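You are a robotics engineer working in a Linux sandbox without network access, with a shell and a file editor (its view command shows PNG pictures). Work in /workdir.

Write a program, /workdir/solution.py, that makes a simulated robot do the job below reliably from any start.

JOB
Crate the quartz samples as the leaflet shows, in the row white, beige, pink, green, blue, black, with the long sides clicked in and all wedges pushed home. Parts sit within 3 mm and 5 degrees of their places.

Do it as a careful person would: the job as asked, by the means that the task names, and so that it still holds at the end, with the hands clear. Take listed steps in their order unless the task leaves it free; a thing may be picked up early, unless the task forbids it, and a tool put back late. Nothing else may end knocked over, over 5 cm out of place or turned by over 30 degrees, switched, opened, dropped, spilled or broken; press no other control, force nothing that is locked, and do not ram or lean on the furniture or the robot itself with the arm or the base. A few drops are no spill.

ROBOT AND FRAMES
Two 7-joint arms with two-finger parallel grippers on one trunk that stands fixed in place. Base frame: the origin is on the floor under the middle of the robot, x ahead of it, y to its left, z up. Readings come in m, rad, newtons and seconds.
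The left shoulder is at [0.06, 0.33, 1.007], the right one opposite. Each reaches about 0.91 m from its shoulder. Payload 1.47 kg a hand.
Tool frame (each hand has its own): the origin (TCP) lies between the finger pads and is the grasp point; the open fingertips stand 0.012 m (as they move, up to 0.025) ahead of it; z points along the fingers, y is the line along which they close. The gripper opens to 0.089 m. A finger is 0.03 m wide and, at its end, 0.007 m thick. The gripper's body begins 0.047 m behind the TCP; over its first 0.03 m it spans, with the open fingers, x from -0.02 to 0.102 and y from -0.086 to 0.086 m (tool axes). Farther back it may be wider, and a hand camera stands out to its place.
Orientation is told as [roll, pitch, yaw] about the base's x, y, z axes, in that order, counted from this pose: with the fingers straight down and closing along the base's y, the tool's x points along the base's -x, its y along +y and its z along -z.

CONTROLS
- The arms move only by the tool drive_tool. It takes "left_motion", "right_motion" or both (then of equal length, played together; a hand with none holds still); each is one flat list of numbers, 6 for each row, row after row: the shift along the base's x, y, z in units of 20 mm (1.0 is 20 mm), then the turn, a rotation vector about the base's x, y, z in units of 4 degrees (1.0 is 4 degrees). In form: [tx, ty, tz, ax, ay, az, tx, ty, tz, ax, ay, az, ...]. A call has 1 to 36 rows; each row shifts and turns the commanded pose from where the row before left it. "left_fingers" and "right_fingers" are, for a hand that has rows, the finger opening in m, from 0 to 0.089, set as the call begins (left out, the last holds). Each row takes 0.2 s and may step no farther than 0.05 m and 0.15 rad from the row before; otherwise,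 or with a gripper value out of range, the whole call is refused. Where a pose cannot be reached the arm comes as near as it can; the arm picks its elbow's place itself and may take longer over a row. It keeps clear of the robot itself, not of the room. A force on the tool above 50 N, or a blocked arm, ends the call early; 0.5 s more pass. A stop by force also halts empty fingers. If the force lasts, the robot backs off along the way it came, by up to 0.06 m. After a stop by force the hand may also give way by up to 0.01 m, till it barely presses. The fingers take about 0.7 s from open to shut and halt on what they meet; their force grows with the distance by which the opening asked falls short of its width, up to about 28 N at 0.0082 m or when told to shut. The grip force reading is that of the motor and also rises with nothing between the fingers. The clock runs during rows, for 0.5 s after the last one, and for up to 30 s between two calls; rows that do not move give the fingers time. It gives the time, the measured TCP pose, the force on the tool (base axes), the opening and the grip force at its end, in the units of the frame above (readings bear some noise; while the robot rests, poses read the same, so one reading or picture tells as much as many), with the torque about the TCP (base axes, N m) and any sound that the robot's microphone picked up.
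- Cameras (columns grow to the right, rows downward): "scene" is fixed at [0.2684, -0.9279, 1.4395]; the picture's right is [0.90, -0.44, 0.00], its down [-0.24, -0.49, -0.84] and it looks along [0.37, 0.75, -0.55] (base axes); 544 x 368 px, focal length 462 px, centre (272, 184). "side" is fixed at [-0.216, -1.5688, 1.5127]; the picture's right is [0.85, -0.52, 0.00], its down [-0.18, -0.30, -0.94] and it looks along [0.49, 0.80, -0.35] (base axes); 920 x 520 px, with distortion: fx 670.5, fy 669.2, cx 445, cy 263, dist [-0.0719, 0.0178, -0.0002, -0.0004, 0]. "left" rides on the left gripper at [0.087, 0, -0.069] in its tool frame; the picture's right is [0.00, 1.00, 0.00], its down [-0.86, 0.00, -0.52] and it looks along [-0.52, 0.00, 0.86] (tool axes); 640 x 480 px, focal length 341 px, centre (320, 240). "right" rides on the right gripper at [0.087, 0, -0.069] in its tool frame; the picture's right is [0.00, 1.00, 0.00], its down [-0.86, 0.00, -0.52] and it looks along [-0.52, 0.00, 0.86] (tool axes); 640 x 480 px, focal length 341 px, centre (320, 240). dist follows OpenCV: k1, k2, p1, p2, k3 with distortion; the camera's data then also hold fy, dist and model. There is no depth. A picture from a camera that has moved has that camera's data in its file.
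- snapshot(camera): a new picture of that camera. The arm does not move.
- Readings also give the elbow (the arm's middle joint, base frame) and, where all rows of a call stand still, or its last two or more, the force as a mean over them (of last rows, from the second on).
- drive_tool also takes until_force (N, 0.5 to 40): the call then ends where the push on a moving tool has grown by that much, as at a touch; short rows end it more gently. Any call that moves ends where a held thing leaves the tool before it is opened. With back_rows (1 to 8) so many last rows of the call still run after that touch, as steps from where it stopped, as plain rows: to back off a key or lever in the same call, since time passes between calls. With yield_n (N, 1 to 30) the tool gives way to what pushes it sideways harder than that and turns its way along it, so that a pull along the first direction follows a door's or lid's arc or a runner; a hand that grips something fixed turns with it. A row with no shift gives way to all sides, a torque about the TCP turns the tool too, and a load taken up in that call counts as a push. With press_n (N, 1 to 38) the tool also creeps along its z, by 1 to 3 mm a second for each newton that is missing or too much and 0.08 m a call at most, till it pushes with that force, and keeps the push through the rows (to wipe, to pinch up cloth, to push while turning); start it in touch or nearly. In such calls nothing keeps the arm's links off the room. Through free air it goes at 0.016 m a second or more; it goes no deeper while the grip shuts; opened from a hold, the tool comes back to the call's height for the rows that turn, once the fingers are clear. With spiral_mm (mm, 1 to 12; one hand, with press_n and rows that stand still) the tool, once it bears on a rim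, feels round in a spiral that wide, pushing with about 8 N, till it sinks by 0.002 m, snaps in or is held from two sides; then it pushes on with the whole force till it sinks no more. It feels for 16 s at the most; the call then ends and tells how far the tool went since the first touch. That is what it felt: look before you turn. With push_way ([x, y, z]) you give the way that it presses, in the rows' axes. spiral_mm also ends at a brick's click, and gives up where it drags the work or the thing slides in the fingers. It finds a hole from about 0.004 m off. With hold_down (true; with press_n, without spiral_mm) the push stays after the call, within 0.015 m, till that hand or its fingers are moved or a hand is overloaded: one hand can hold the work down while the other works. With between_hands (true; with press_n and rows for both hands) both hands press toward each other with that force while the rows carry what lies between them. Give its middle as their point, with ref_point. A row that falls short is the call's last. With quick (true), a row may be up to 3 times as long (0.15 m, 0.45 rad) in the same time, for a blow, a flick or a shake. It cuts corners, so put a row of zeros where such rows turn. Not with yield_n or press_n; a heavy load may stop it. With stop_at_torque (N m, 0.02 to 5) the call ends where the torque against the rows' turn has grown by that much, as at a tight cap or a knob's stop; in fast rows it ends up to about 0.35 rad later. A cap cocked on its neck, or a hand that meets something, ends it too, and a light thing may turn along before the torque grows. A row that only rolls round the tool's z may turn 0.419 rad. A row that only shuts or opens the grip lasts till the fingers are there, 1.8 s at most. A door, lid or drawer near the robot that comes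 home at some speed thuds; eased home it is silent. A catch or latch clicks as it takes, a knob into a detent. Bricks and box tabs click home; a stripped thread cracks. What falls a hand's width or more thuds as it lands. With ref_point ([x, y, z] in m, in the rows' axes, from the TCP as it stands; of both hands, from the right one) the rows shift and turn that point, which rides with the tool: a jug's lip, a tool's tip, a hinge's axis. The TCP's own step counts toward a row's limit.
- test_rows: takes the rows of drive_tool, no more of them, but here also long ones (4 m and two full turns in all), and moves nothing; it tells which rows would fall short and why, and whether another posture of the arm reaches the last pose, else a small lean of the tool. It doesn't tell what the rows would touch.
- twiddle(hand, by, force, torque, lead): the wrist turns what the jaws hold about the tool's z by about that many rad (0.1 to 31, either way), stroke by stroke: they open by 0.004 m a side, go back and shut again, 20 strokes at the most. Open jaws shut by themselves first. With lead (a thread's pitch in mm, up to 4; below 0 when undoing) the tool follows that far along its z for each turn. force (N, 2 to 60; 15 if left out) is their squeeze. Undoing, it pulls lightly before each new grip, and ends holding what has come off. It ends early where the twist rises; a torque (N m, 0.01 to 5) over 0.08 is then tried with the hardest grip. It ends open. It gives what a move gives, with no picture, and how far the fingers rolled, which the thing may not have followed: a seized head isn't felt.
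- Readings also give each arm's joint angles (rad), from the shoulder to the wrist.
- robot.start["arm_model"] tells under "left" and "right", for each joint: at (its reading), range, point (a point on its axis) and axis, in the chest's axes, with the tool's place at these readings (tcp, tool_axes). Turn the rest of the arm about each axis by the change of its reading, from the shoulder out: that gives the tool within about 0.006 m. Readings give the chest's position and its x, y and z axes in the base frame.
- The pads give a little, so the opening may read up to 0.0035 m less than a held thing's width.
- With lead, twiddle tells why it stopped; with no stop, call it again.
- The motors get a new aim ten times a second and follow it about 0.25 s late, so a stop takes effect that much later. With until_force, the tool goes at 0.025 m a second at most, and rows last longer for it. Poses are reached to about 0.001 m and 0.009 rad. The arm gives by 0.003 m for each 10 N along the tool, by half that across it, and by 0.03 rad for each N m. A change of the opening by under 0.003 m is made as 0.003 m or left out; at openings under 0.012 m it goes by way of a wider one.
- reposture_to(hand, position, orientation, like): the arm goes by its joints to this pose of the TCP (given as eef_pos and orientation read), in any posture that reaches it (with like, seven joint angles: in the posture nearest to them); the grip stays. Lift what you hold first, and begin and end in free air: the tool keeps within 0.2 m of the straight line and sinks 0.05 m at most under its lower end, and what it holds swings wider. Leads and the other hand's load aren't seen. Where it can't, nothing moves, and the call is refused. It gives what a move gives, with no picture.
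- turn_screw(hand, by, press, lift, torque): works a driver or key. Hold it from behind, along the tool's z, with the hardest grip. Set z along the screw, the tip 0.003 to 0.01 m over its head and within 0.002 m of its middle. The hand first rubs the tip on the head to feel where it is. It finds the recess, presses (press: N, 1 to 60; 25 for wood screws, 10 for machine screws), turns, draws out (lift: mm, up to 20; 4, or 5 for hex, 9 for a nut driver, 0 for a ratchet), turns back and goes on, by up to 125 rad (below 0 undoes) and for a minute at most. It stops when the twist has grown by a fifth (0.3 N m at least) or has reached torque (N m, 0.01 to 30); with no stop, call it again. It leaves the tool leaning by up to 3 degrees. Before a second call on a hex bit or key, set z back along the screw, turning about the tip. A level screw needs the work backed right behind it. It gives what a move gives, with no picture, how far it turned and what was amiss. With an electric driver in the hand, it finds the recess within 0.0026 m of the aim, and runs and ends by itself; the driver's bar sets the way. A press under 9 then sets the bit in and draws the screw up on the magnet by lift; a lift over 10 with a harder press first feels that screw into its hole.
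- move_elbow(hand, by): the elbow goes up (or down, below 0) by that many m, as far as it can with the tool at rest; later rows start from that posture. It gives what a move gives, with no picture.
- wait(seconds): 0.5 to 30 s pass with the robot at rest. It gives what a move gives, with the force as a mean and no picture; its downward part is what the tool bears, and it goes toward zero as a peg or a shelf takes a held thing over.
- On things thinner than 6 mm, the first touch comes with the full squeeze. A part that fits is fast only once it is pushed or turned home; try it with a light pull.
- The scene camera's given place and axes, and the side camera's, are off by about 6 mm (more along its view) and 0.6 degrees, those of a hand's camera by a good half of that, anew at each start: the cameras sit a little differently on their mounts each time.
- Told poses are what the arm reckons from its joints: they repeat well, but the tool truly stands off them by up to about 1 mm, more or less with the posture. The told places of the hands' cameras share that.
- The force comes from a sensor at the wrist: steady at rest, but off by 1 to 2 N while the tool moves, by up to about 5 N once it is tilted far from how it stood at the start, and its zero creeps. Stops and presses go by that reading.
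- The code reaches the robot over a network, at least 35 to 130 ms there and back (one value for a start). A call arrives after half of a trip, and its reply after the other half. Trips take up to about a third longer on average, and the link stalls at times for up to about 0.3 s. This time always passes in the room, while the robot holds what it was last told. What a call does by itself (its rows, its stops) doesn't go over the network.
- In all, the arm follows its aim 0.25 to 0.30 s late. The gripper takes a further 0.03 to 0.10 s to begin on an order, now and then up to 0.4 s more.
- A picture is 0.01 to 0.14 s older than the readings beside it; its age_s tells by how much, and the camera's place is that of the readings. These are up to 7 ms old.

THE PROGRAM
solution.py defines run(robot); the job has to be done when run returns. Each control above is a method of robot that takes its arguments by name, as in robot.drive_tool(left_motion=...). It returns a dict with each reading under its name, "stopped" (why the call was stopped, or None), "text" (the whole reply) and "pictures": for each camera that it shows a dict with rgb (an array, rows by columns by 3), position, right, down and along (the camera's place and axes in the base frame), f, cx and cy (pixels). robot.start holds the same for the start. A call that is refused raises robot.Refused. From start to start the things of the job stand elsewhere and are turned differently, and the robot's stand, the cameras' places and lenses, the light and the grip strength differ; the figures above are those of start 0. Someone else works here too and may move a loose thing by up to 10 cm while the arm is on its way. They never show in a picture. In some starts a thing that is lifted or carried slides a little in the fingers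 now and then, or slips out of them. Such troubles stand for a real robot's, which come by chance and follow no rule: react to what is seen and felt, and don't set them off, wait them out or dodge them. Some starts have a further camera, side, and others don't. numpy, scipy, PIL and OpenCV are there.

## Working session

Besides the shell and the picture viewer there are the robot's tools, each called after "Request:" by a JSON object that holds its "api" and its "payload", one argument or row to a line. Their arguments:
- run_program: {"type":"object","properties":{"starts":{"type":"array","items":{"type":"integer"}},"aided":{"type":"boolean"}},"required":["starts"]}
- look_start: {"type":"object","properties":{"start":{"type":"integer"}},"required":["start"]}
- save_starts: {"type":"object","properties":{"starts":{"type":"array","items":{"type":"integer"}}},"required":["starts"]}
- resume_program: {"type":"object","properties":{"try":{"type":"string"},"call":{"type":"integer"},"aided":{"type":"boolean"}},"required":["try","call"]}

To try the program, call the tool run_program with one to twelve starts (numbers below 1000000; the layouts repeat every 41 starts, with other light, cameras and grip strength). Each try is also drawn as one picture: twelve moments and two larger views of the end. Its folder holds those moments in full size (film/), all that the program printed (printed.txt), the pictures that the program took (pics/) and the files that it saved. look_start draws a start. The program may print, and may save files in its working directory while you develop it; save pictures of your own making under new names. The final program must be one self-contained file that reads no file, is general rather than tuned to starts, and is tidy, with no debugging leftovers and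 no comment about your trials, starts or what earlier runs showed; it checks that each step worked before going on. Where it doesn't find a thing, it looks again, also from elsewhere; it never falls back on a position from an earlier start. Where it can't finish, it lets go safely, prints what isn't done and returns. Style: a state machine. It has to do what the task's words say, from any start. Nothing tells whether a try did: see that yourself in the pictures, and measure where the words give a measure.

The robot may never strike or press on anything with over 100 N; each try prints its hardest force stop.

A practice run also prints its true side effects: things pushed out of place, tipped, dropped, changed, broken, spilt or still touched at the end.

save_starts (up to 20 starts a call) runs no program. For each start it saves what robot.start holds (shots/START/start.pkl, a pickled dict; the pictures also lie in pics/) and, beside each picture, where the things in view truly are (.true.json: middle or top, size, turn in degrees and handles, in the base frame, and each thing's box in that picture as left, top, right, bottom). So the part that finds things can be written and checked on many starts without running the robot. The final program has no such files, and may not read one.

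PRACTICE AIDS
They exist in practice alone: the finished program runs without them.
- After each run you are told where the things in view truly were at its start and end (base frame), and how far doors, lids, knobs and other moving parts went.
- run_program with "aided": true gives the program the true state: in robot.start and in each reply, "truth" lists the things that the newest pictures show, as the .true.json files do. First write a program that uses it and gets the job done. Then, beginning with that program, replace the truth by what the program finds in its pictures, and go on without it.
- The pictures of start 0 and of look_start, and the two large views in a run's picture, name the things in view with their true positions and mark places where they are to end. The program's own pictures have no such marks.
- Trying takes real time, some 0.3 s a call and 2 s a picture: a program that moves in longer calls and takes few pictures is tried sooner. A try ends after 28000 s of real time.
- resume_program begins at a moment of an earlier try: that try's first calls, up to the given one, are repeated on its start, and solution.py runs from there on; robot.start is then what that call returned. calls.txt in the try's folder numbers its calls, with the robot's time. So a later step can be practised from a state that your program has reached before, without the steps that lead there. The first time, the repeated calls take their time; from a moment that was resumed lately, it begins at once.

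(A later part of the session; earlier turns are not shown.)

```bash
cd /workdir; cat src/d_arm.py src/e_scene.py
```

```text
# --------------------------------------------------------------------------
# An arm
# --------------------------------------------------------------------------

class Arm:
    """Moves one arm and keeps its latest readings."""

    def __init__(self, robot, name):
        self.robot, self.name = robot, name
        self.side = 1 if name == "left" else -1
        chest = np.array(robot.start["chest axes"]).T
        self.shoulder = robot.start["chest position"] + chest @ robot.start["arm_model"][name]["point"][0]
        self.mount = np.eye(4)     # correction to its camera's told pose
        self.bias = np.zeros(3)    # correction to its camera's told positions
        self.offset = np.zeros(3)  # correction to its tool's
        self.parking = tool_pose([0.55, self.side * 0.56, 1.07, 0, -0.05, np.pi + self.side * 0.4])
        self.held, self.grasp = None, None
        self.fell_short, self.snapped = False, False
        self.read(robot.start)

    def read(self, reply):
        self.pose = frame(reply[f"{self.name}_eef_pos"] + self.offset)
        self.pose[:3, :3] = Rotation.from_euler("xyz", reply[f"{self.name}_orientation"]).as_matrix() @ HAND_DOWN
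        self.width = reply[f"{self.name}_grip_width"]
        self.joints = np.array(reply[f"{self.name}_joint angles"])
        self.stopped = reply["stopped"]
        self.snapped = self.snapped or "snap" in reply["text"]

    def shift_readings(self, shift):
        self.offset, self.pose = self.offset + shift, shifted(self.pose, shift)

    def agree_with(self, picture):
        """The tool's readings stand a little off its camera's: draw them together."""
        self.shift_readings(0.3 * (picture.told[:3, 3] + self.bias - (self.pose @ CAMERA_IN_TOOL)[:3, 3]))

    def play(self, rows, fingers=None, **options):
        """Run rows of shifts and turns; tell whether they ran to their end."""
        rows = np.array(rows) / np.repeat([0.02, 4 * DEG], 3)
        if fingers is not None:
            options[f"{self.name}_fingers"] = float(np.clip(fingers, 0, WIDE_OPEN))
        for first in range(0, len(rows), 36):
            motion = {f"{self.name}_motion": rows[first:first + 36].ravel().tolist()}
            self.read(self.robot.drive_tool(**motion, **options))
            if self.stopped:
                return False
        return True

    def follow(self, poses, pace=0.04, rest=0, **options):
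        """Go through poses in straight steps."""
        rows = []
        for start, end in itertools.pairwise([self.pose, *poses]):
            shift, turn = step_between(start, end)
            count = int(max(np.linalg.norm(shift), 0.29 * np.linalg.norm(turn)) / pace) + 1
            rows += [np.r_[shift, turn] / count] * count
        return self.play(rows + [np.zeros(6)] * rest, **options)

    def rest(self, rows=2, **options):
        return self.play(np.zeros((rows, 6)), **options)

    def nudge(self, shift, **options):
        return self.follow([shifted(self.pose, shift)], **options)

    def reposture(self, goal):
        """Go to a pose by the joints, in the posture that leaves them the most room."""
        orientation = Rotation.from_matrix(goal[:3, :3] @ HAND_DOWN).as_euler("xyz")
        self.read(self.robot.reposture_to(hand=self.name, position=(goal[:3, 3] - self.offset).tolist(),
                                          orientation=orientation.tolist(), like=EASY_POSTURE.tolist()))

    def raise_elbow(self):
        """An elbow that has drifted sideways would swing the shoulder round to its stop."""
        if abs(self.joints[2]) > 30 * DEG:
            self.read(self.robot.move_elbow(hand=self.name, by=0.15))

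    def is_twisted(self):
        """Whether the joints have drifted from the posture that the plans count on."""
        return abs(self.joints[2]) > 70 * DEG or abs(self.side * self.joints[6] - self.roll(self.pose)) > np.pi

    def is_at(self, goal, within=4 * MM):
        shift, turn = step_between(self.pose, goal)
        return np.linalg.norm(shift) < within and np.linalg.norm(turn) < 10 * within

    def stretch(self, pose):
        """Distance from the shoulder to the wrist that a tool pose asks for."""
        axis = pose[:3, 2]
        way = pose[:3, 3] - WRIST_BEHIND * axis - self.shoulder
        along = way @ axis
        return math.hypot(math.sqrt(max(way @ way - along ** 2, 0)) - WRIST_ASIDE, along)

    def bearing(self, pose):
        way = pose[:3, 3] - WRIST_BEHIND * pose[:3, 2] - self.shoulder
        return math.atan2(way[1], way[0])

    def coordinates(self, pose):
        """Position, lean and heading; the heading is unwrapped as the last joint turns."""
        x, y, z = pose[:3, 2]
        lean = np.array([y, -x, 0]) * math.atan2(math.hypot(x, y), -z) / max(math.hypot(x, y), 1e-9)
        heading = yaw_of(frame(rotvec=-lean)[:3, :3] @ pose[:3, :3] @ HAND_DOWN)
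        bearing = self.bearing(pose)
        return np.r_[pose[:3, 3], lean[:2], bearing + (heading - bearing) % (2 * np.pi)]

    def roll(self, pose):
        """Turn of the last joint from the middle of its range."""
        return self.coordinates(pose)[5] - self.bearing(pose) - np.pi

    def reaches(self, pose, stretch=FULL_STRETCH):
        return (0.27 < self.stretch(pose) < stretch and pose[0, 3] > 0.24 and self.side * pose[1, 3] > -0.3
                and abs(self.roll(pose)) < FULL_ROLL)

    def limbs(self, pose):
        """Boxes for the wrist and the forearm at a tool pose."""
        wrist = pose[:3, 3] - WRIST_BEHIND * pose[:3, 2]
        back = unit(self.shoulder + 0.1 * UP - wrist)
        aside = unit(np.array([-back[1], back[0], 0]))
        axes = np.array([back, aside, np.cross(back, aside)]).T
        return Boxes(np.array([wrist + 0.03 * back, wrist + 0.2 * back]), np.array([axes, axes]),
                     np.array([(0.08, 0.09, 0.055), (0.12, 0.06, 0.05)]))

    def boxes(self, pose=None, hand=None):
        pose = self.pose if pose is None else pose
        hand = hand_boxes(self.width) if hand is None else hand
        return Boxes.joined([hand.at(pose), self.limbs(pose)])


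def tool_pose(coordinates):
    pose = frame(coordinates[:3], (coordinates[3], coordinates[4], 0)) @ frame(rotvec=(0, 0, coordinates[5]))
    pose[:3, :3] = pose[:3, :3] @ HAND_DOWN
    return pose


# --------------------------------------------------------------------------
# Routes
# --------------------------------------------------------------------------

class Router:
    """Finds a way between two tool poses that is in reach and clear of things."""
    SCALE = np.array([1, 1, 1, 0.25, 0.25, 0.15])
    MARGIN = 0.014
    random = np.random.default_rng(0)

    def __init__(self, arm, hand, obstacles, start, goal):
        self.arm, self.hand, self.obstacles = arm, hand, obstacles
        self.ends = [arm.coordinates(start), arm.coordinates(goal)]
        self.end_gaps = [self.gap(start), self.gap(goal)]
        self.stretch = max(FULL_STRETCH, arm.stretch(start), arm.stretch(goal)) + 0.5 * MM
        self.roll = max(FULL_ROLL, abs(arm.roll(start)), abs(arm.roll(goal))) + 3 * DEG

    def gap(self, pose):
        return self.arm.boxes(pose, self.hand).clearance(self.obstacles, 0.04)

    def distance(self, a, b):
        return np.linalg.norm((a - b) * self.SCALE, axis=-1)

    def room(self, point):
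        """Clearance beyond what is asked for here; less is asked close to either end."""
        pose = tool_pose(point)
        if (not 0.25 < self.arm.stretch(pose) < self.stretch or point[0] < 0.22
                or abs(point[5] - self.arm.bearing(pose) - np.pi) > self.roll):
            return -1
        asked = min(gap - 0.5 * MM + 0.2 * max(self.distance(point, end) - 0.025, 0)
                    for gap, end in zip(self.end_gaps, self.ends))
        return self.gap(pose) - min(asked, self.MARGIN)

    def advance(self, a, b):
        """The share of the straight way from a to b that is free."""
        length, done, ahead = max(self.distance(a, b), 1e-9), 0.0, 0.0
        while done < 1:
            room = self.room(a + ahead * (b - a))
            if room < 0:
                break
            done, ahead = ahead, min(1.0, ahead + max(0.8 * room, 0.005) / length)
        return done

    def is_free(self, way):
        return all(self.advance(a, b) == 1 for a, b in itertools.pairwise(way))

    def over_the_top(self):
        start, goal = self.ends
        for height in max(start[2], goal[2]) + np.array([0, 0.025, 0.05, 0.08, 0.11, 0.15]):
            way = [start, np.r_[start[:2], height, start[3:]], np.r_[goal[:2], height, goal[3:]], goal]
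            if self.is_free(way):
                return way
        return None

    def grow_trees(self, rounds):
        """Two random trees, one from each end, that grow till they meet."""
        trees = [[(end, None)] for end in self.ends]

        def extend(tree, target):
            nearest = int(self.distance(np.array([point for point, _ in tree]), target).argmin())
            origin = tree[nearest][0]
            share = self.advance(origin, target)
            if share < 1 and share * self.distance(origin, target) < 0.01:
                return 0
            tree.append((origin + (share if share == 1 else 0.85 * share) * (target - origin), nearest))
            return share

        def branch(tree, index=-1):
            point, parent = tree[index]
            return [point] + ([] if parent is None else branch(tree, parent))

        for turn in range(rounds):
            own, other = trees[turn % 2], trees[1 - turn % 2]
            target = own[self.random.integers(len(own))][0] + self.random.uniform(0.2, 1) * (
                self.random.normal((-0.02, 0, 0.07, 0, -0.1, 0), (0.07, 0.09, 0.05, 0.15, 0.15, 0.2)))
            if np.hypot(*target[3:5]) < 65 * DEG and extend(own, target) and extend(other, own[-1][0]) == 1:
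                return branch(trees[0])[::-1] + branch(trees[1])[1:]
        return None

    def shortened(self, way):
        short, index = [way[0]], 0
        while index < len(way) - 1:
            index = next(k for k in range(len(way) - 1, index, -1) if k == index + 1 or self.is_free([way[index], way[k]]))
            short.append(way[index])
        return short

    def find(self, rounds=400):
        """Tool poses 0.2 s apart, slower near things and at corners; None if there is no way."""
        way = self.ends if self.is_free(self.ends) else self.over_the_top() or self.grow_trees(rounds)
        if way is None:
            return None
        poses = []
        for a, b in itertools.pairwise(self.shortened(way)):
            length = max(np.linalg.norm((b - a)[:3]), 0.29 * (np.linalg.norm((b - a)[3:5]) + abs((b - a)[5])), 1e-9)
            done, pace = 0.0, 0.004
            while done < length:
                gap = self.gap(tool_pose(a + done / length * (b - a)))
                pace = min(np.clip(1.3 * gap, 0.01, 0.038), pace + 0.012, 0.012 + 0.5 * (length - done))
                done = min(length, done + pace)
                poses.append(tool_pose(a + done / length * (b - a)))
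            poses.append(poses[-1])
        return poses


# --------------------------------------------------------------------------
# What is where
# --------------------------------------------------------------------------

HOVER = 13                 # mm over its rim at which a part waits before it goes in


@dataclass(eq=False)
class Part:
    kind: Kind
    pose: np.ndarray
    colour: str = ""
    sunk: float = 0        # lift in mm that frees it from what it stands in
    seated: bool = False
    fetched: bool = False
    sought: bool = False   # found again a moment ago

    @property
    def boxes(self):
        return self.kind.shape.boxes.at(self.pose)

    @property
    def middle(self):
        return apply(self.pose, self.kind.shape.middle)

    @property
    def upright(self):
        return self.pose[2, 2] > 0.95


@dataclass(eq=False)
class Seat:
    kind: Kind
    place: np.ndarray      # from the middle of the base's top
    colour: str = ""
    part: Part = None
    tries: int = 0
    failed_grips: list = field(default_factory=list)

    def __str__(self):
        x, y = self.place[:2, 3]
        where = ["far"] * int(x > 0) + ["near"] * int(x < 0) + ["left"] * int(y > 0) + ["right"] * int(y < 0)
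        return " ".join(([self.colour] if self.colour else where) + [self.kind.name])

    def takes(self, part):
        return part.kind is self.kind and part.colour == self.colour

    def poses(self, crate):
        """The poses in which a part sits rightly here."""
        return [crate @ self.place @ spot(0, 0, 0, yaw) for yaw in ((0,) if self.kind is WEDGE else (0, 180))]

    def entry(self, crate):
        """The way from the seat to where a part waits before it goes in."""
        if self.kind is WEDGE:
            return (crate @ self.place)[:3, :3] @ np.array([-WEDGE.sunk_in - 6, 0, 3]) * MM
        return (self.kind.sunk_in + HOVER) * MM * UP


def leaflet_steps():
    """The seats, in the leaflet's order."""
    return ([Seat(COMB, spot(x, 0, -11, 90)) for x in (26, -26)]
            + [Seat(SAMPLE, spot(0, 82.5 - 33 * k, 8), colour) for k, colour in enumerate(ROW)]
            + [Seat(SIDE, spot(x, 0, -11, 90)) for x in (53.5, -53.5)]
            + [Seat(END, spot(0, y, 0)) for y in (-104.5, 104.5)]
            + [Seat(BATTEN, spot(x, 0, 89, 90)) for x in (26, -26)]
            + [Seat(LID, spot(0, 0, 104, 90))]
            + [Seat(WEDGE, spot(x, y, 113, yaw)) for x, yaw in ((69.5, 180), (-69.5, 0)) for y in (-55, 55)])


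@dataclass
class Scene:
    station: np.ndarray    # where the base stood at first; the stands are fixed round it
    crate: np.ndarray      # where it stands now
    parts: list
    leaflet: np.ndarray = None
    surveyed: bool = False

    def at(self, x, y, z):
        return apply(self.station, np.array([x, y, z]) * MM)

    @property
    def bench(self):
        return self.at(0, 0, BENCH_Z)[2]

    def region(self, x, y, half_depth, half_width):
        x, y, _ = self.at(x, y, 0)
        return max(x - half_depth, self.at(-290, 0, 0)[0]), x + half_depth, y - half_width, y + half_width

    def solids(self, *without):
        sets = [BENCH.at(self.station), STANDS.at(self.station), BASE.boxes.at(self.crate)]
        if self.leaflet is not None:
            sets.append(LEAFLET.boxes.at(self.leaflet))
        return Boxes.joined(sets + [part.boxes for part in self.parts if part not in without])

    def obstacles(self, *without):
        """What the hands keep clear of; before the survey, all the room that things might take."""
        return self.solids(*without) if self.surveyed else UNSURVEYED.at(self.station)

    def move_crate(self, pose):
        for part in self.parts:
            if part.seated:
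                part.pose = pose @ inverse(self.crate) @ part.pose
        self.crate = pose

    def fit_crate(self, pictures):
        """Fit the base together with the parts that sit in it without play; seek it if it has slid away."""
        tight = [part for part in self.parts if part.seated and part.kind in (COMB, SIDE, END, LID)]
        shape = Assembly([(BASE, np.eye(4))] + [(part.kind.shape, inverse(self.crate) @ part.pose) for part in tight])

        def fit_from(guess, slack, spans):
            others = [part.boxes.at(guess @ inverse(self.crate)) if part.seated else part.boxes
                      for part in self.parts if part not in tight]
            return fit_edges(shape, guess, pictures, Boxes.joined([STANDS.at(self.station)] + others), slack, spans)

        fits = [fit_from(self.crate, (1.5, 1.5, 0.7, 0, 0, 0.7), (6, 4, 2.5, 1.5, 1.5))]
        if fits[0].share < 0.45 and fits[0].count > 60:
            top, rest = (LID.shape, spot(0, 0, 104, 90)) if self.has_lid() else (BASE, np.eye(4))
            matches = outline_matches(top, rest, pictures, (*self.region(0, 0, 0.25, 0.3), self.crate[2, 3]),
                                      Boxes.of([]), np.arange(-20, 21, 2) * DEG, 3)
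            for guess in [self.crate] + [match @ inverse(rest) for match in matches]:
                fits.append(fit_from(guess, (6, 6, 0.7, 0, 0, 3), (14, 9, 5, 3, 2, 1.5)))
        return max(fits, key=lambda fit: fit.share * (fit.count > 60) + 0.05 * (fit is fits[0]))

    def has_lid(self):
        return any(part.kind is LID and part.seated for part in self.parts)

    def missing(self, kind):
        return KIT[kind] - sum(part.kind is kind for part in self.parts)

    def foreseen(self, seats, kind):
        """The scene as it will be when the turn of a kind of part has come."""
        earlier = list(itertools.takewhile(lambda seat: seat.kind is not kind, seats))
        used = {seat.kind for seat in earlier}
        return replace(self, parts=[part for part in self.parts if part.kind not in used]
                       + [Part(seat.kind, self.crate @ seat.place, seated=True) for seat in earlier])


def find_base(pictures):
    """The base's pose from the picture that shows it best; None if none does."""
    fits = []
    for picture in pictures:
        for guess in outline_matches(BASE, np.eye(4), [picture], BASE_REGION, Boxes.of([]), np.arange(-20, 21, 2) * DEG, 2):
            fits.append(fit_edges(BASE, guess, [picture], Boxes.of([]), (10, 10, 3, 0, 0, 3)))
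    best = max(fits, key=lambda fit: fit.share * fit.count)
    return best.pose if best.share > 0.65 and best.count > 70 else None


def colour_of(part, pictures, scene):
    """A sample's colour as a share of the base's; None if it doesn't show."""
    shares = []
    top = apply(scene.crate, np.array([(x, y, 0) for x in (-68, 0, 68) for y in range(-120, 121, 20)]) * MM)
    for picture in pictures:
        wood = picture.values("smooth", top, scene.solids().grown(-0.5 * MM))
        if len(wood) > 3:
            shares += list(skin_values([picture], "smooth", SAMPLE.shape, part.pose, scene.solids(part)) / np.median(wood, 0))
    return np.median(shares, 0) if len(shares) > 8 else None


def name_colours(scene, pictures):
    """Share out the colours that no sample has yet among the samples that have none."""
    unnamed = [part for part in scene.parts if part.kind is SAMPLE and not part.colour]
    names = [name for name in ROW if name not in [part.colour for part in scene.parts]]
    if len(unnamed) == len(names) == 1:
        unnamed[0].colour = names[0]
        return
    seen = [(part, colour) for part in unnamed if (colour := colour_of(part, pictures, scene)) is not None]
    if seen:
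        ratios = np.log([[colour / ROW[name] for name in names] for _, colour in seen])
        for row, column in zip(*linear_sum_assignment(ratios.var(2) + 0.1 * ratios.mean(2) ** 2)):
            seen[row][0].colour = names[column]


def slack_of(part, shift, turn):
    """Slack for a fit of a part that stands in a stand or lies free."""
    return (shift, 2, 0.7, 0.5, 0, 2) if part.sunk else slack_on_floor(part.pose, shift, turn)


def is_room_for(part, scene):
    return part.boxes.clearance(scene.solids(part)) > -2.5 * MM


def find_in_stands(kind, scene, pictures):
    """Add the parts of a kind that stand in their stands."""
    expected = [Part(kind, scene.station @ stand, sunk=22) for stand in STANDS_OF.get(kind, ())]
    expected = [part for part in expected if is_room_for(part, scene)]
    scene.parts += expected
    for part in expected:
        fit = fit_edges(kind.shape, part.pose, pictures, scene.solids(part), (3, 1, 0.7, 1, 0, 0.7))
        if fit.share < 0.5:
            fit = fit_along(kind.shape, part.pose, pictures, scene.solids(part), (3, 1, 0.7, 1, 0, 0.7))
            part.pose = fit.pose
        print("   stand", kind.name, round(fit.share, 2), fit.count)  # DEV
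        if fit.share < 0.42 or fit.count < 20:
            scene.parts.remove(part)


def find_wedges(scene, pictures, floor, region):
    """Add the wedges that lie on a floor."""
    x0, x1, y0, y1 = region
    for picture in pictures:
        for patch in red_patches(picture, floor, scene.solids().grown(3 * MM)):
            middle, solids = patch.mean(0), scene.solids()
            if not (x0 < middle[0] < x1 and y0 < middle[1] < y1) or solids.grown(3 * MM).hide(picture.eye, patch).mean() > 0.5:
                continue
            near = [other for other in pictures if other.contains(middle)]
            fits = [fit_edges(WEDGE.shape, guess, near, solids, slack_on_floor(guess, 4, 10))
                    for rest in WEDGE.resting_poses() for guess in wedge_matches(patch, picture, rest, floor, solids)]
            fit = max(fits, key=lambda fit: fit.share + 0.05 * (fit.pose[2, 2] > 0.9))
            red, part = skin_values(near, "red", WEDGE.shape, fit.pose, solids), Part(WEDGE, fit.pose)
            if fit.share > 0.5 and red.sum() > max(0.5 * len(red), 10) and is_room_for(part, scene):
                scene.parts.append(part)


def find_by_outline(kind, scene, pictures, floor, region, count):
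    """Add up to so many parts of a kind that lie on a floor."""
    solids, fits = scene.solids(), []
    yaws = np.arange(0, 180 if kind in (BATTEN, LID, SAMPLE) else 360, 1.5 if kind is BATTEN else 2) * DEG
    rests = kind.resting_poses()
    for rest in rests[:1] if kind is BATTEN else rests:
        for guess in outline_matches(kind.shape, rest, pictures, (*region, floor), solids.grown(2 * MM), yaws, 2 * count + 1):
            fits.append(fit_edges(kind.shape, guess, pictures, solids, slack_on_floor(guess, 4, 2)))
    for fit in sorted(fits, key=lambda fit: -fit.share):
        part = Part(kind, fit.pose)
        if count and fit.share > 0.5 and fit.count > 0.3 * len(kind.shape.points) and is_room_for(part, scene):
            print("   found", kind.name, round(fit.share, 2), fit.count)  # DEV
            scene.parts.append(part)
            count -= 1


def forget_moved(scene, pictures):
    """Drop the parts, other than those in the crate, that the pictures show to be gone."""
    for part in [part for part in scene.parts if not part.seated and not part.sunk]:
        fit = fit_edges(part.kind.shape, part.pose, pictures, scene.solids(part), slack_on_floor(part.pose, 3, 3))
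        if fit.count > 0.3 * len(part.kind.shape.points):
            if fit.share < 0.45:
                scene.parts.remove(part)
            else:
                part.pose = fit.pose


def find_missing(scene, pictures, region):
    """Look for all that is missing: first as parts are laid out, then as they may have fallen."""
    for kind in filter(scene.missing, KIT):
        find_in_stands(kind, scene, pictures)
    floors = [(scene.bench, region), (scene.at(0, 0, 113 * scene.has_lid())[2], scene.region(0, 0, 0.1, 0.15))]
    for floor, area in floors:
        for kind in filter(scene.missing, KIT):
            if kind is WEDGE:
                find_wedges(scene, pictures, floor, area)
            else:
                find_by_outline(kind, scene, pictures, floor, area, scene.missing(kind))
    name_colours(scene, pictures)


def viewpoints(arm, target, distances, stretch=0.62):
    """Tool poses in reach from which the camera has the target in the clear part of its picture."""
    way = target - arm.shoulder
    bearing = math.atan2(way[1], way[0])
    turn = frame(rotvec=(0, 0, bearing))[:3, :3]
    poses = []
    for roll, outward, aside in itertools.product(range(-144, 145, 36), (-20, 0, 12, 24, 36, 50), (0, -22, 22)):
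        lean = turn @ np.array([aside, -outward, 0]) * DEG
        pose = tool_pose(np.r_[0, 0, 0, lean[:2], bearing + np.pi + roll * DEG])
        for distance in distances:
            view = shifted(pose, target - apply(pose @ CAMERA_IN_TOOL, distance * unit(np.array([0, -0.22, 1]))))
            if arm.reaches(view, stretch):
                poses.append(view)
    return poses


def slope_of_view(pose, target):
    """Angle of the camera's line of sight from the vertical."""
    return math.acos(unit((pose @ CAMERA_IN_TOOL)[:3, 3] - target)[2])
```

```bash
cd /workdir; cat src/f_plan.py src/y_dev.py src/z_run.py tools/build.sh tools/ed.py tools/lg.sh tools/st.py
```

```text
# --------------------------------------------------------------------------
# Planning a grasp
# --------------------------------------------------------------------------

AWKWARD = 4.5              # a plan that costs more is better split in two


@dataclass(eq=False)
class Grip:
    pose: np.ndarray       # of the tool in the part's frame, once the fingers are shut
    width: float
    cost: float
    nudge: np.ndarray      # how the fingers move the part as they shut
    span: float            # what the part takes up between the fingers before that


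def grip_pose(place, top, floor, turn, width):
    """The tool, turned from straight down, with what its pads cover between floor and top centred over a place."""
    pose = np.eye(4)
    pose[:3, :3] = turn[:3, :3] @ HAND_DOWN
    tip = tip_ahead(width)
    lowest = apply(pose, [(x, y, tip) for x in (-0.013, 0.013) for y in (-width / 2 - 0.007, width / 2 + 0.007)])[:, 2].min()
    pad = apply(pose, [(x * MM, 0, tip - z * MM) for x in range(-13, 14, 2) for z in range(0, 38, 2)])
    covering = pad[pad[:, 2] <= max(lowest + top - floor, pad[:, 2].min())]
    return shifted(pose, np.r_[place - covering.mean(0)[:2], floor - lowest])


def shows_an_end(shape, pose):
    """Whether the camera of a hand at this pose has one of a shape's two ends in its picture."""
    _, down, ahead = apply(inverse(pose @ CAMERA_IN_TOOL), [(x, 0, shape.high[2]) for x in (shape.low[0], shape.high[0])]).T
    return np.any(np.abs(down) < 0.67 * ahead)


@functools.cache
def upright_grips(kind):
    """Grips on an upright part's two faces, by which it can go into its seat."""
    grips, width = [], kind.thickness * MM
    for (along, top, floor, cost), tilt, yaw in itertools.product(kind.holds, range(-48, 49, 8), (0, 180)):
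        pose = grip_pose((along * MM, 0), top * MM, floor * MM, frame(rotvec=(0, tilt * DEG, 0)) @ spot(0, 0, 0, yaw), width)
        if abs(tilt) <= kind.tilt and hand_boxes(width + 2 * MM).at(pose).clearance(kind.shape.boxes) > 0.9 * MM:
            cost += (tilt / 25) ** 2 + 1.5 * (kind is BATTEN and not shows_an_end(kind.shape, pose))
            grips += [Grip(pose, width, cost + abs(lean), turned_about(8 * MM * UP, (lean * DEG, 0, 0)), width)
                      for lean in kind.leans]
    return grips


@functools.cache
def fetching_grips(kind):
    """Grips that only have to bring an upright part nearer: slanting, off its middle, and turning it as they shut."""
    grips = []
    for (x, y, top, floor, heading, width, cost), tilt, lean, twist in itertools.product(
            FETCHING_HOLDS[kind], range(-60, 61, 10), (0, -12, 12, -24, 24), range(-45, 46, 15)):
        span = (width + 30 * abs(math.sin(twist * DEG))) / math.cos(twist * DEG) + (top - floor) * abs(math.sin(lean * DEG))
        floor += (span + 10 - width) / 2 * abs(math.sin(lean * DEG))
        turn = spot(0, 0, 0, heading) @ frame(rotvec=(lean * DEG, 0, 0)) @ frame(rotvec=(0, tilt * DEG, 0))
        for yaw in (0, 180) if top - floor > 4 + width * abs(math.sin(lean * DEG)) and span < 80 else ():
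            pose = grip_pose((x * MM, y * MM), top * MM, floor * MM, turn @ spot(0, 0, 0, yaw), width * MM)
            grips.append(Grip(pose, width * MM, cost + (tilt / 45) ** 2 + (lean / 14) ** 2 + (twist / 28) ** 2,
                              turned_about(np.array([x, y, 0]) * MM, (0, 0, twist * DEG)), span * MM))
    return grips


@dataclass
class Plan:
    arm: Arm
    part: Part
    grip: Grip
    opening: float         # of the fingers as they come down
    run_up: np.ndarray     # from the pick to where the hand starts to come in
    goal: np.ndarray       # the part's pose at the end
    entry: np.ndarray      # from there to where it waits before it goes in
    cost: float
    seat: Seat = None
    origin: Part = None    # the part as it stood when it was taken

    @property
    def pick(self):
        return self.part.pose @ self.grip.nudge @ self.grip.pose


def lift_of(part, grip):
    """The shift that frees a part once it is gripped."""
    if part.kind is WEDGE and part.sunk:
        return -(part.sunk + 6) * MM * part.pose[:3, 0]
    return (part.sunk + 6) * MM * ((part.pose @ grip.nudge)[:3, 2] if part.sunk else UP)


def strain(arm, pose):
    """How awkward a tool pose is for the arm; infinite if it is out of reach."""
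    if not arm.reaches(pose):
        return np.inf
    return (max(arm.stretch(pose) - 0.58, 0) / 0.04) ** 2 + (max(abs(arm.roll(pose)) / DEG - 115, 0) / 40) ** 2


def least_gap(arm, width, start, shift, obstacles):
    """The least clearance of the hand while it shifts from a pose."""
    hand, shares = hand_boxes(round(width, 4)), np.linspace(0, 1, math.ceil(np.linalg.norm(shift) / 0.015) + 1)
    return min(arm.boxes(shifted(start, share * shift), hand).clearance(obstacles, 0.01) for share in shares)


def way_out(arm, pose, width, obstacles):
    """The best straight shift by which an open hand leaves a pose, and its clearance."""
    best = (None, -np.inf)
    for length, way in itertools.product((0.06, 0.04), (-pose[:3, 2], UP)):
        if arm.reaches(shifted(pose, length * way)):
            gap = least_gap(arm, width, pose, length * way, obstacles)
            if gap > best[1] + MM:
                best = (length * way, gap)
    return best


def tightness(gap):
    return np.inf if gap < 0.4 * MM else 2 * max(1 - gap / 0.004, 0) ** 2


def putting_cost(arm, place, entry, width, obstacles):
    """What the room for the hand costs while it brings a part in and leaves it."""
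    cost = tightness(least_gap(arm, width, place, entry, obstacles))
    return cost if cost == np.inf else cost + tightness(way_out(arm, place, width + 0.005, obstacles)[1]) / 2


def plan_move(arms, part, goals, entry, grips, failed_grips, obstacles):
    """The easiest way to take a part to one of the goals, or None."""
    options = []
    for arm, grip in itertools.product(arms, grips):
        pick = part.pose @ grip.nudge @ grip.pose
        cost = grip.cost + 1.5 * failed_grips.count(grip) + strain(arm, pick)
        if cost < np.inf:
            cost += strain(arm, shifted(pick, lift_of(part, grip))) / 2
            options.append((cost, len(options), arm, grip, pick))
    best, bound = None, np.inf
    for cost, _, arm, grip, pick in sorted(options):
        if cost >= bound:
            break
        if min(least_gap(arm, width, pick, np.zeros(3), obstacles) for width in (grip.span + 0.006, grip.width)) < 0.4 * MM:
            continue
        puts = [strain(arm, goal @ grip.pose) + strain(arm, shifted(goal, entry) @ grip.pose) / 2 + rank / len(goals) * (len(goals) > 2)
                for rank, goal in enumerate(goals)]
        if cost + min(puts, default=np.inf) >= bound:
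            continue
        takes = []
        for extra, penalty in ((0.024, 0), (0.016, 0.1), (0.01, 0.4), (0.006, 1)):
            if not takes or penalty < min(takes)[0]:
                opening = min(grip.span + extra, WIDE_OPEN)
                run_up, gap = way_out(arm, pick, opening, obstacles)
                takes.append((penalty + tightness(gap), len(takes), opening, run_up))
        take, _, opening, run_up = min(takes)
        for index in np.argsort(puts):
            total = cost + take + puts[index]
            if total < bound:
                total += putting_cost(arm, goals[index] @ grip.pose, entry, grip.width, obstacles)
            if total < bound:
                best, bound = Plan(arm, part, grip, opening, run_up, goals[index], entry, total), total
    return best


def plan_seating(scene, arms, part, seat):
    """The easiest way to take an upright part straight to a seat, or None."""
    if not part.upright:
        return None
    plan = plan_move(arms, part, seat.poses(scene.crate), seat.entry(scene.crate), upright_grips(part.kind),
                     seat.failed_grips, scene.obstacles(part))
    return plan and replace(plan, seat=seat)


def match_up(scene, arms, parts, seats):
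    """Plans that give as many of the seats as can be a part each, in the order of the seats."""
    plans = [[plan_seating(scene, arms, part, seat) for part in parts] for seat in seats]
    costs = np.array([[plan.cost if plan else 1000 for plan in row] for row in plans]).reshape(len(seats), len(parts))
    return [plans[row][column] for row, column in zip(*linear_sum_assignment(costs)) if plans[row][column]]


def free_spots(scene, later, part):
    """Upright poses on the bench with room round them, now and later; the handiest first."""
    now, later = (Boxes.joined([STANDS.at(scene.station), BASE.boxes.at(scene.crate)]
                               + [other.boxes for other in when.parts if other is not part]) for when in (scene, later))
    now = Boxes.joined([now] + [LEAFLET.boxes.at(scene.leaflet) for _ in range(scene.leaflet is not None)])
    hand = Boxes.of([(-60, 60, -70, 70, 60, 300)])
    spots = []
    for x, y, yaw in itertools.product(range(-170, 131, 30), range(-480, 521, 25), range(0, 360, 45)):
        place = spot(x, y, BENCH_Z, yaw)
        pose = scene.station @ place
        if apply(place, part.kind.shape.corners)[:, 0].min() > -190 * MM and hand.at(pose).clearance(later) > 0:
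            room = part.kind.shape.boxes.at(pose).clearance(now, 0.04)
            if room > 0.018:
                spots.append((0.1 * np.hypot(x + 40, y) * MM - room, len(spots), pose))
    return [pose for _, _, pose in sorted(spots)]


def plan_fetching(scene, later, arms, part, seat):
    """A way to move an upright part to a spot from which it can later go to its seat with ease, or None."""
    if not part.upright or part.kind not in FETCHING_HOLDS:
        return None
    spots = free_spots(scene, later, part)
    later = replace(later, parts=[other for other in later.parts if other is not part])
    plans = []
    for _ in range(6):
        plan = plan_move(arms, part, spots, HOVER * MM * UP, fetching_grips(part.kind), seat.failed_grips,
                         scene.obstacles(part))
        if plan is None:
            break
        onward = plan_seating(later, arms, replace(part, pose=plan.goal), seat)
        if onward:
            plans.append(replace(plan, cost=plan.cost + onward.cost))
            if onward.cost < AWKWARD / 2:
                break
        spots = [pose for pose in spots if np.linalg.norm(offset_from(plan.goal, pose) * np.repeat([1, 0.2], 3)) > 0.1]
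    return min(plans, key=lambda plan: plan.cost, default=None)

import pickle, time, base64, copy, zlib
np.set_printoptions(precision=2, suppress=True, linewidth=200)
LOG=None
_print=print
def print(*a,**k):
    t=' '.join(map(str,a))
    if LOG: LOG.write(t+'\n'); LOG.flush()
    if 'SLID' in t or 'ACROSS' in t or (t.startswith('==') and 'fetch' in t) or not 'heard: snap' in t and not t.startswith(('==','   fit','-- ','      ','   stand','   at','   found')): _print(t)
class Spy:
    def __init__(s, robot, first=0):
        s.robot=robot; s.start=robot.start; s.Refused=robot.Refused; s.n=first; s.truth=robot.start.get('truth',[]); s.t0=time.time(); s.log=LOG
    def __getattr__(s, name):
        if name.startswith('__') or name=='robot': raise AttributeError(name)
        f=getattr(s.robot,name)
        def call(**kw):
            r=f(**kw); s.n+=1
            if 'truth' in r: s.truth=r['truth']
            if name=='drive_tool':
                h='left' if 'left_motion' in kw else 'right'
                opts=' '.join(f'{k.split("_")[-1]}={np.round(v,4)}' for k,v in kw.items() if not k.endswith('motion'))
                extra=dict.fromkeys(l.split('; the commanded')[0].replace('the force on the tool changed by as much as was asked','FORCE').replace(' hand)',')') for l in r['text'].split('\n') if not l.startswith(('left_','right_','clock','chest')) and 'joints allow' not in l and 'stops so far' not in l)
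                line=f"   #{s.n} t={r['clock']:.0f} {h[0]}{len(kw[h+'_motion'])//6} {opts} {np.round(np.array(r[h+'_eef_pos'])*1000,1)} F={r[h+'_force']} w={r[h+'_grip_width']*1000:.1f} "+' | '.join(extra).replace('stopped in ','').replace(f'({h})','')
                s.log.write(line+f" g={r[h+'_grasp_force']} T={r[h+'_torque']} J={np.round(np.array(r[h+'_joint angles'])/DEG).astype(int)}\n")
                if any('FORCE' not in e for e in extra): print(line)
            elif name in('reposture_to','move_elbow'): s.log.write(f"   #{s.n} t={r['clock']} {name} pos={np.array(r[kw['hand']+'_eef_pos'])*1000} {kw['hand']} J={np.round(np.array(r[kw['hand']+'_joint angles'])/DEG).astype(int)} {r['stopped']}\n")
            elif name!='snapshot': print(f"   #{s.n} {name} {kw if name!='test_rows' else r['text']}")
            return r
        return call
def mmdeg(v): return np.array(v)/np.repeat([MM,DEG],3)
def draw(pic,items,obst=None,k=2):
    im=cv2.resize(np.ascontiguousarray(pic.rgb[...,::-1]),None,fx=k,fy=k,interpolation=cv2.INTER_CUBIC)
    for it in items:
        shape,pose=it[:2]; col=it[2] if len(it)>2 else (0,255,0)
        idx=visible_edges(pic,shape,pose,obst or Boxes.of([]))
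        if len(idx):
            px,n=edge_lines(pic,shape,pose,idx)
            for p,nn in zip(px,n):
                t=np.array([nn[1],-nn[0]])*1.5; a=((p+0.5)*k-0.5+t)*16; b=((p+0.5)*k-0.5-t)*16
                cv2.line(im,tuple(a.astype(int)),tuple(b.astype(int)),col,1,cv2.LINE_AA,4)
    return im
def part_from_truth(t):
    c=np.array(t['centre']); n=t['name']; yaw=t['yaw']*DEG
    if 'wedge' in n:
        p=frame(c,(0,0,yaw+np.pi/2))@frame((-0.015,0,-0.010)); return Part(WEDGE,p)
    if 'batten' in n: return Part(BATTEN,frame(c,(0,0,yaw))@frame((0,0,-0.0075)))
    if 'lid' in n: return Part(LID,frame(c,(0,0,yaw))@frame((0,0,-0.0135)))

class Pk(pickle.Pickler):
    def persistent_id(s,o):
        if isinstance(o,Kind): return 'K'+o.name
        if isinstance(o,Spy): return 'robot'
class Upk(pickle.Unpickler):
    def persistent_load(s,i): return s.robot if i=='robot' else {k.name:k for k in (COMB,SAMPLE,SIDE,END,BATTEN,LID,WEDGE)}[i[1:]]
    def find_class(s,m,n): return globals()[n] if n in ('Arm','Scene','Part','Seat','Plan','Grip','Boxes') else super().find_class(m,n)
def freeze(o):
    import sys,types,io
    m=types.ModuleType('devmod'); sys.modules['devmod']=m
    for c in (Arm,Scene,Part,Seat,Plan,Grip,Boxes): c.__module__='devmod'; setattr(m,c.__name__,c)
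    f=io.BytesIO(); Pk(f).dump(o); return f.getvalue()
def thaw(b,robot):
    import io
    u=Upk(io.BytesIO(b)); u.robot=robot; return u.load()
def desc(pl):
    g=pl.grip; z=g.pose[:3,2]
    return f"{pl.seat or 'fetch '+pl.part.kind.name}: {pl.arm.name} tilt{np.degrees(np.arctan2(z[0],-z[2])):.0f} lean{np.degrees(np.arcsin(z[1])):.0f} tw{yaw_of(g.nudge)/DEG:.0f} x{g.pose[0,3]*1000:.0f} z{g.pose[2,3]*1000:.0f} open{pl.opening*1000:.0f} cost{pl.cost:.1f}"
class DevJob(Job):
    STATES='get_ready calibrate survey clear_the_way choose approach grip carry put_back put_down lower click_in push_in push_home release check search recover inspect give_up'.split()
    def __init__(s,robot):
        super().__init__(robot)
        for n in dir(Job):
            if n in s.STATES or n in getattr(Job,'MORE',()): setattr(s,n,s.wrap(n,getattr(s,n)))
    def wrap(s,n,f):
        def g():
            if n=='approach': s.robot.doing=desc(s.plan).split(':')[0]; print(f'== #{s.robot.n}',desc(s.plan))
            else: print('--',n,s.robot.n)
            if n not in('get_ready','calibrate','survey'):
                d={k:v for k,v in s.__dict__.items() if not callable(v) and k not in('robot','pictures')}
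                s.robot.states.setdefault(s.robot.n,(n,freeze(d)))
            if n=='clear_the_way':
                for p in s.scene.parts:
                    if p.kind in FETCHING_HOLDS: print('     ',p.kind.name,np.round(p.pose[:3,3]*1000),round(yaw_of(p.pose)/DEG))
                print('     ',[p.colour for p in s.scene.parts if p.colour],'station',s.scene.station[:3,3]*1000)
            return f()
        g.__name__=n
        return g
    def debug(s,tag,pictures,part,guess,fit):
        print(f'   fit {tag}',mmdeg(offset_from(guess,fit.pose)).round(1),f'share {fit.share:.2f} n {fit.count} doubt',mmdeg(fit.doubt).round(1), *(['crate-station',mmdeg(offset_from(s.scene.station,fit.pose))[[0,1,2,5]].round(1)] if part is None else []))
        if part is not None:
            cv2.imwrite(f'ov_{s.robot.n:03d}.jpg',draw(pictures[0],[(part.kind.shape,fit.pose)]+[(BASE,s.scene.crate,(255,0,0))],Boxes.joined([s.scene.solids(part).grown(-0.0003)])),[1,80])
def dev_run(robot,state=None,cls=None,first=None):
    global LOG; LOG=open('log.txt','w')
    spy=Spy(robot); spy.states={}; job=(cls or DevJob)(spy); st=None
    if state:
        spy.n,name,b=pickle.loads(zlib.decompress(base64.b64decode(state)))
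        job.__dict__.update(thaw(b,spy))
        for a in job.arms:
            if not hasattr(a,'offset'): a.offset=a.bias+np.array({'left':[1.48,0.33,0.09],'right':[0.58,0.85,-0.09]}[a.name])*MM
        for a in job.arms: a.snapped=getattr(a,'snapped',False); a.read(robot.start); a.parking=Arm(robot,a.name).parking if 'arm_model' in robot.start else tool_pose([0.55, a.side * 0.56, 1.07, 0, -0.05, np.pi + a.side * 0.4])
        for x in job.seats: x.failed_grips=[]
        st=getattr(job,first or name)
    try: job.run(st)
    finally: pickle.dump(spy.states,open('states.pkl','wb')); print('real',time.time()-spy.t0)
def run(robot):
    dev_run(robot,globals().get('STATE'),first=globals().get('FIRST'))
#!/bin/bash
# usage: build.sh [tail [run call]]
cd /workdir
if [ -z "$1" ]; then cat src/[a-x]_*.py | grep -v '# DEV$' | cat -s > solution.py
else cat src/[a-x]_*.py src/y_dev.py src/$1.py > solution.py; fi
if [ -n "$2" ]; then python3 - $2 $3 >> solution.py <<'PY'
import pickle,sys,zlib,base64
st=pickle.load(open(f'/workdir/runs/{sys.argv[1]}/states.pkl','rb')); n=int(sys.argv[2])
print("STATE='"+base64.b64encode(zlib.compress(pickle.dumps((n,*st[n])))).decode()+"'")
print('resume at',n,st[n][0],file=sys.stderr)
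PY
fi
if [ -n "$4" ]; then echo "FIRST=\"$4\"" >> solution.py; fi
python3 -c "import ast;ast.parse(open('/workdir/solution.py').read())"; wc -l solution.py
def sub(path, old, new, count=1):
    path='/workdir/src/'+path
    s=open(path).read(); assert s.count(old)>=1,(path,old); open(path,'w').write(s.replace(old,new,count))
def between(path, first, last, new):
    path='/workdir/src/'+path
    s=open(path).read(); a=s.index(first); b=s.index(last,a); open(path,'w').write(s[:a]+new+s[b:])
A,B,C,D,E_,F,H,Y='a_geom.py b_model.py c_vision.py d_arm.py e_scene.py f_plan.py h_job.py y_dev.py'.split()
#!/bin/bash
# lg.sh run from_call to_call [width]
awk -v a=$2 -v b=$3 '{ if (match($0,/^(   |== )#[0-9]+/)) { s=$0; sub(/^[ =]*#/,"",s); n=s+0; if (index($0," t=") && !index($0," J=")) next } if (n>=a && n<=b) print }' /workdir/runs/$1/log.txt | sed 's/ stops so far: [0-9]*//; s/ g=[0-9.]* T=/ T=/' | cut -c1-${4:-135}
exec(open('/workdir/tools/lib.py').read())
import io,re,types
class Upk(pickle.Unpickler):
    def persistent_load(s,i): return None if i=='robot' else {k.name:k for k in (COMB,SAMPLE,SIDE,END,BATTEN,LID,WEDGE)}[i[1:]]
    def find_class(s,m,n): return globals()[n] if m=='devmod' else super().find_class(m,n)
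def rd(run): return glob.glob(f'/workdir/runs/{run}*')[0]
def state(run,n):
    st=pickle.load(open(rd(run)+'/states.pkl','rb')); return types.SimpleNamespace(name=st[n][0],**Upk(io.BytesIO(st[n][1])).load())
def pic_at(run,n,job,width=None):
    snaps=[int(l.split()[0]) for l in open(rd(run)+'/calls.txt') if 'snapshot' in l]
    files=[f for f in sorted(glob.glob(rd(run)+'/pics/*.png')) if '/000_' not in f]
    files.sort(key=lambda f:int(f.split('/')[-1].split('_')[0]))
    f=dict(zip(snaps[::-1],files[::-1]))[n]
    arm=[a for a in job.arms if a.name in f.split('/')[-1]][0]
    return load(f,arm,arm.width if width is None else width)
def mmdeg(v): return (np.array(v)/np.repeat([MM,DEG],3)).round(2)
```

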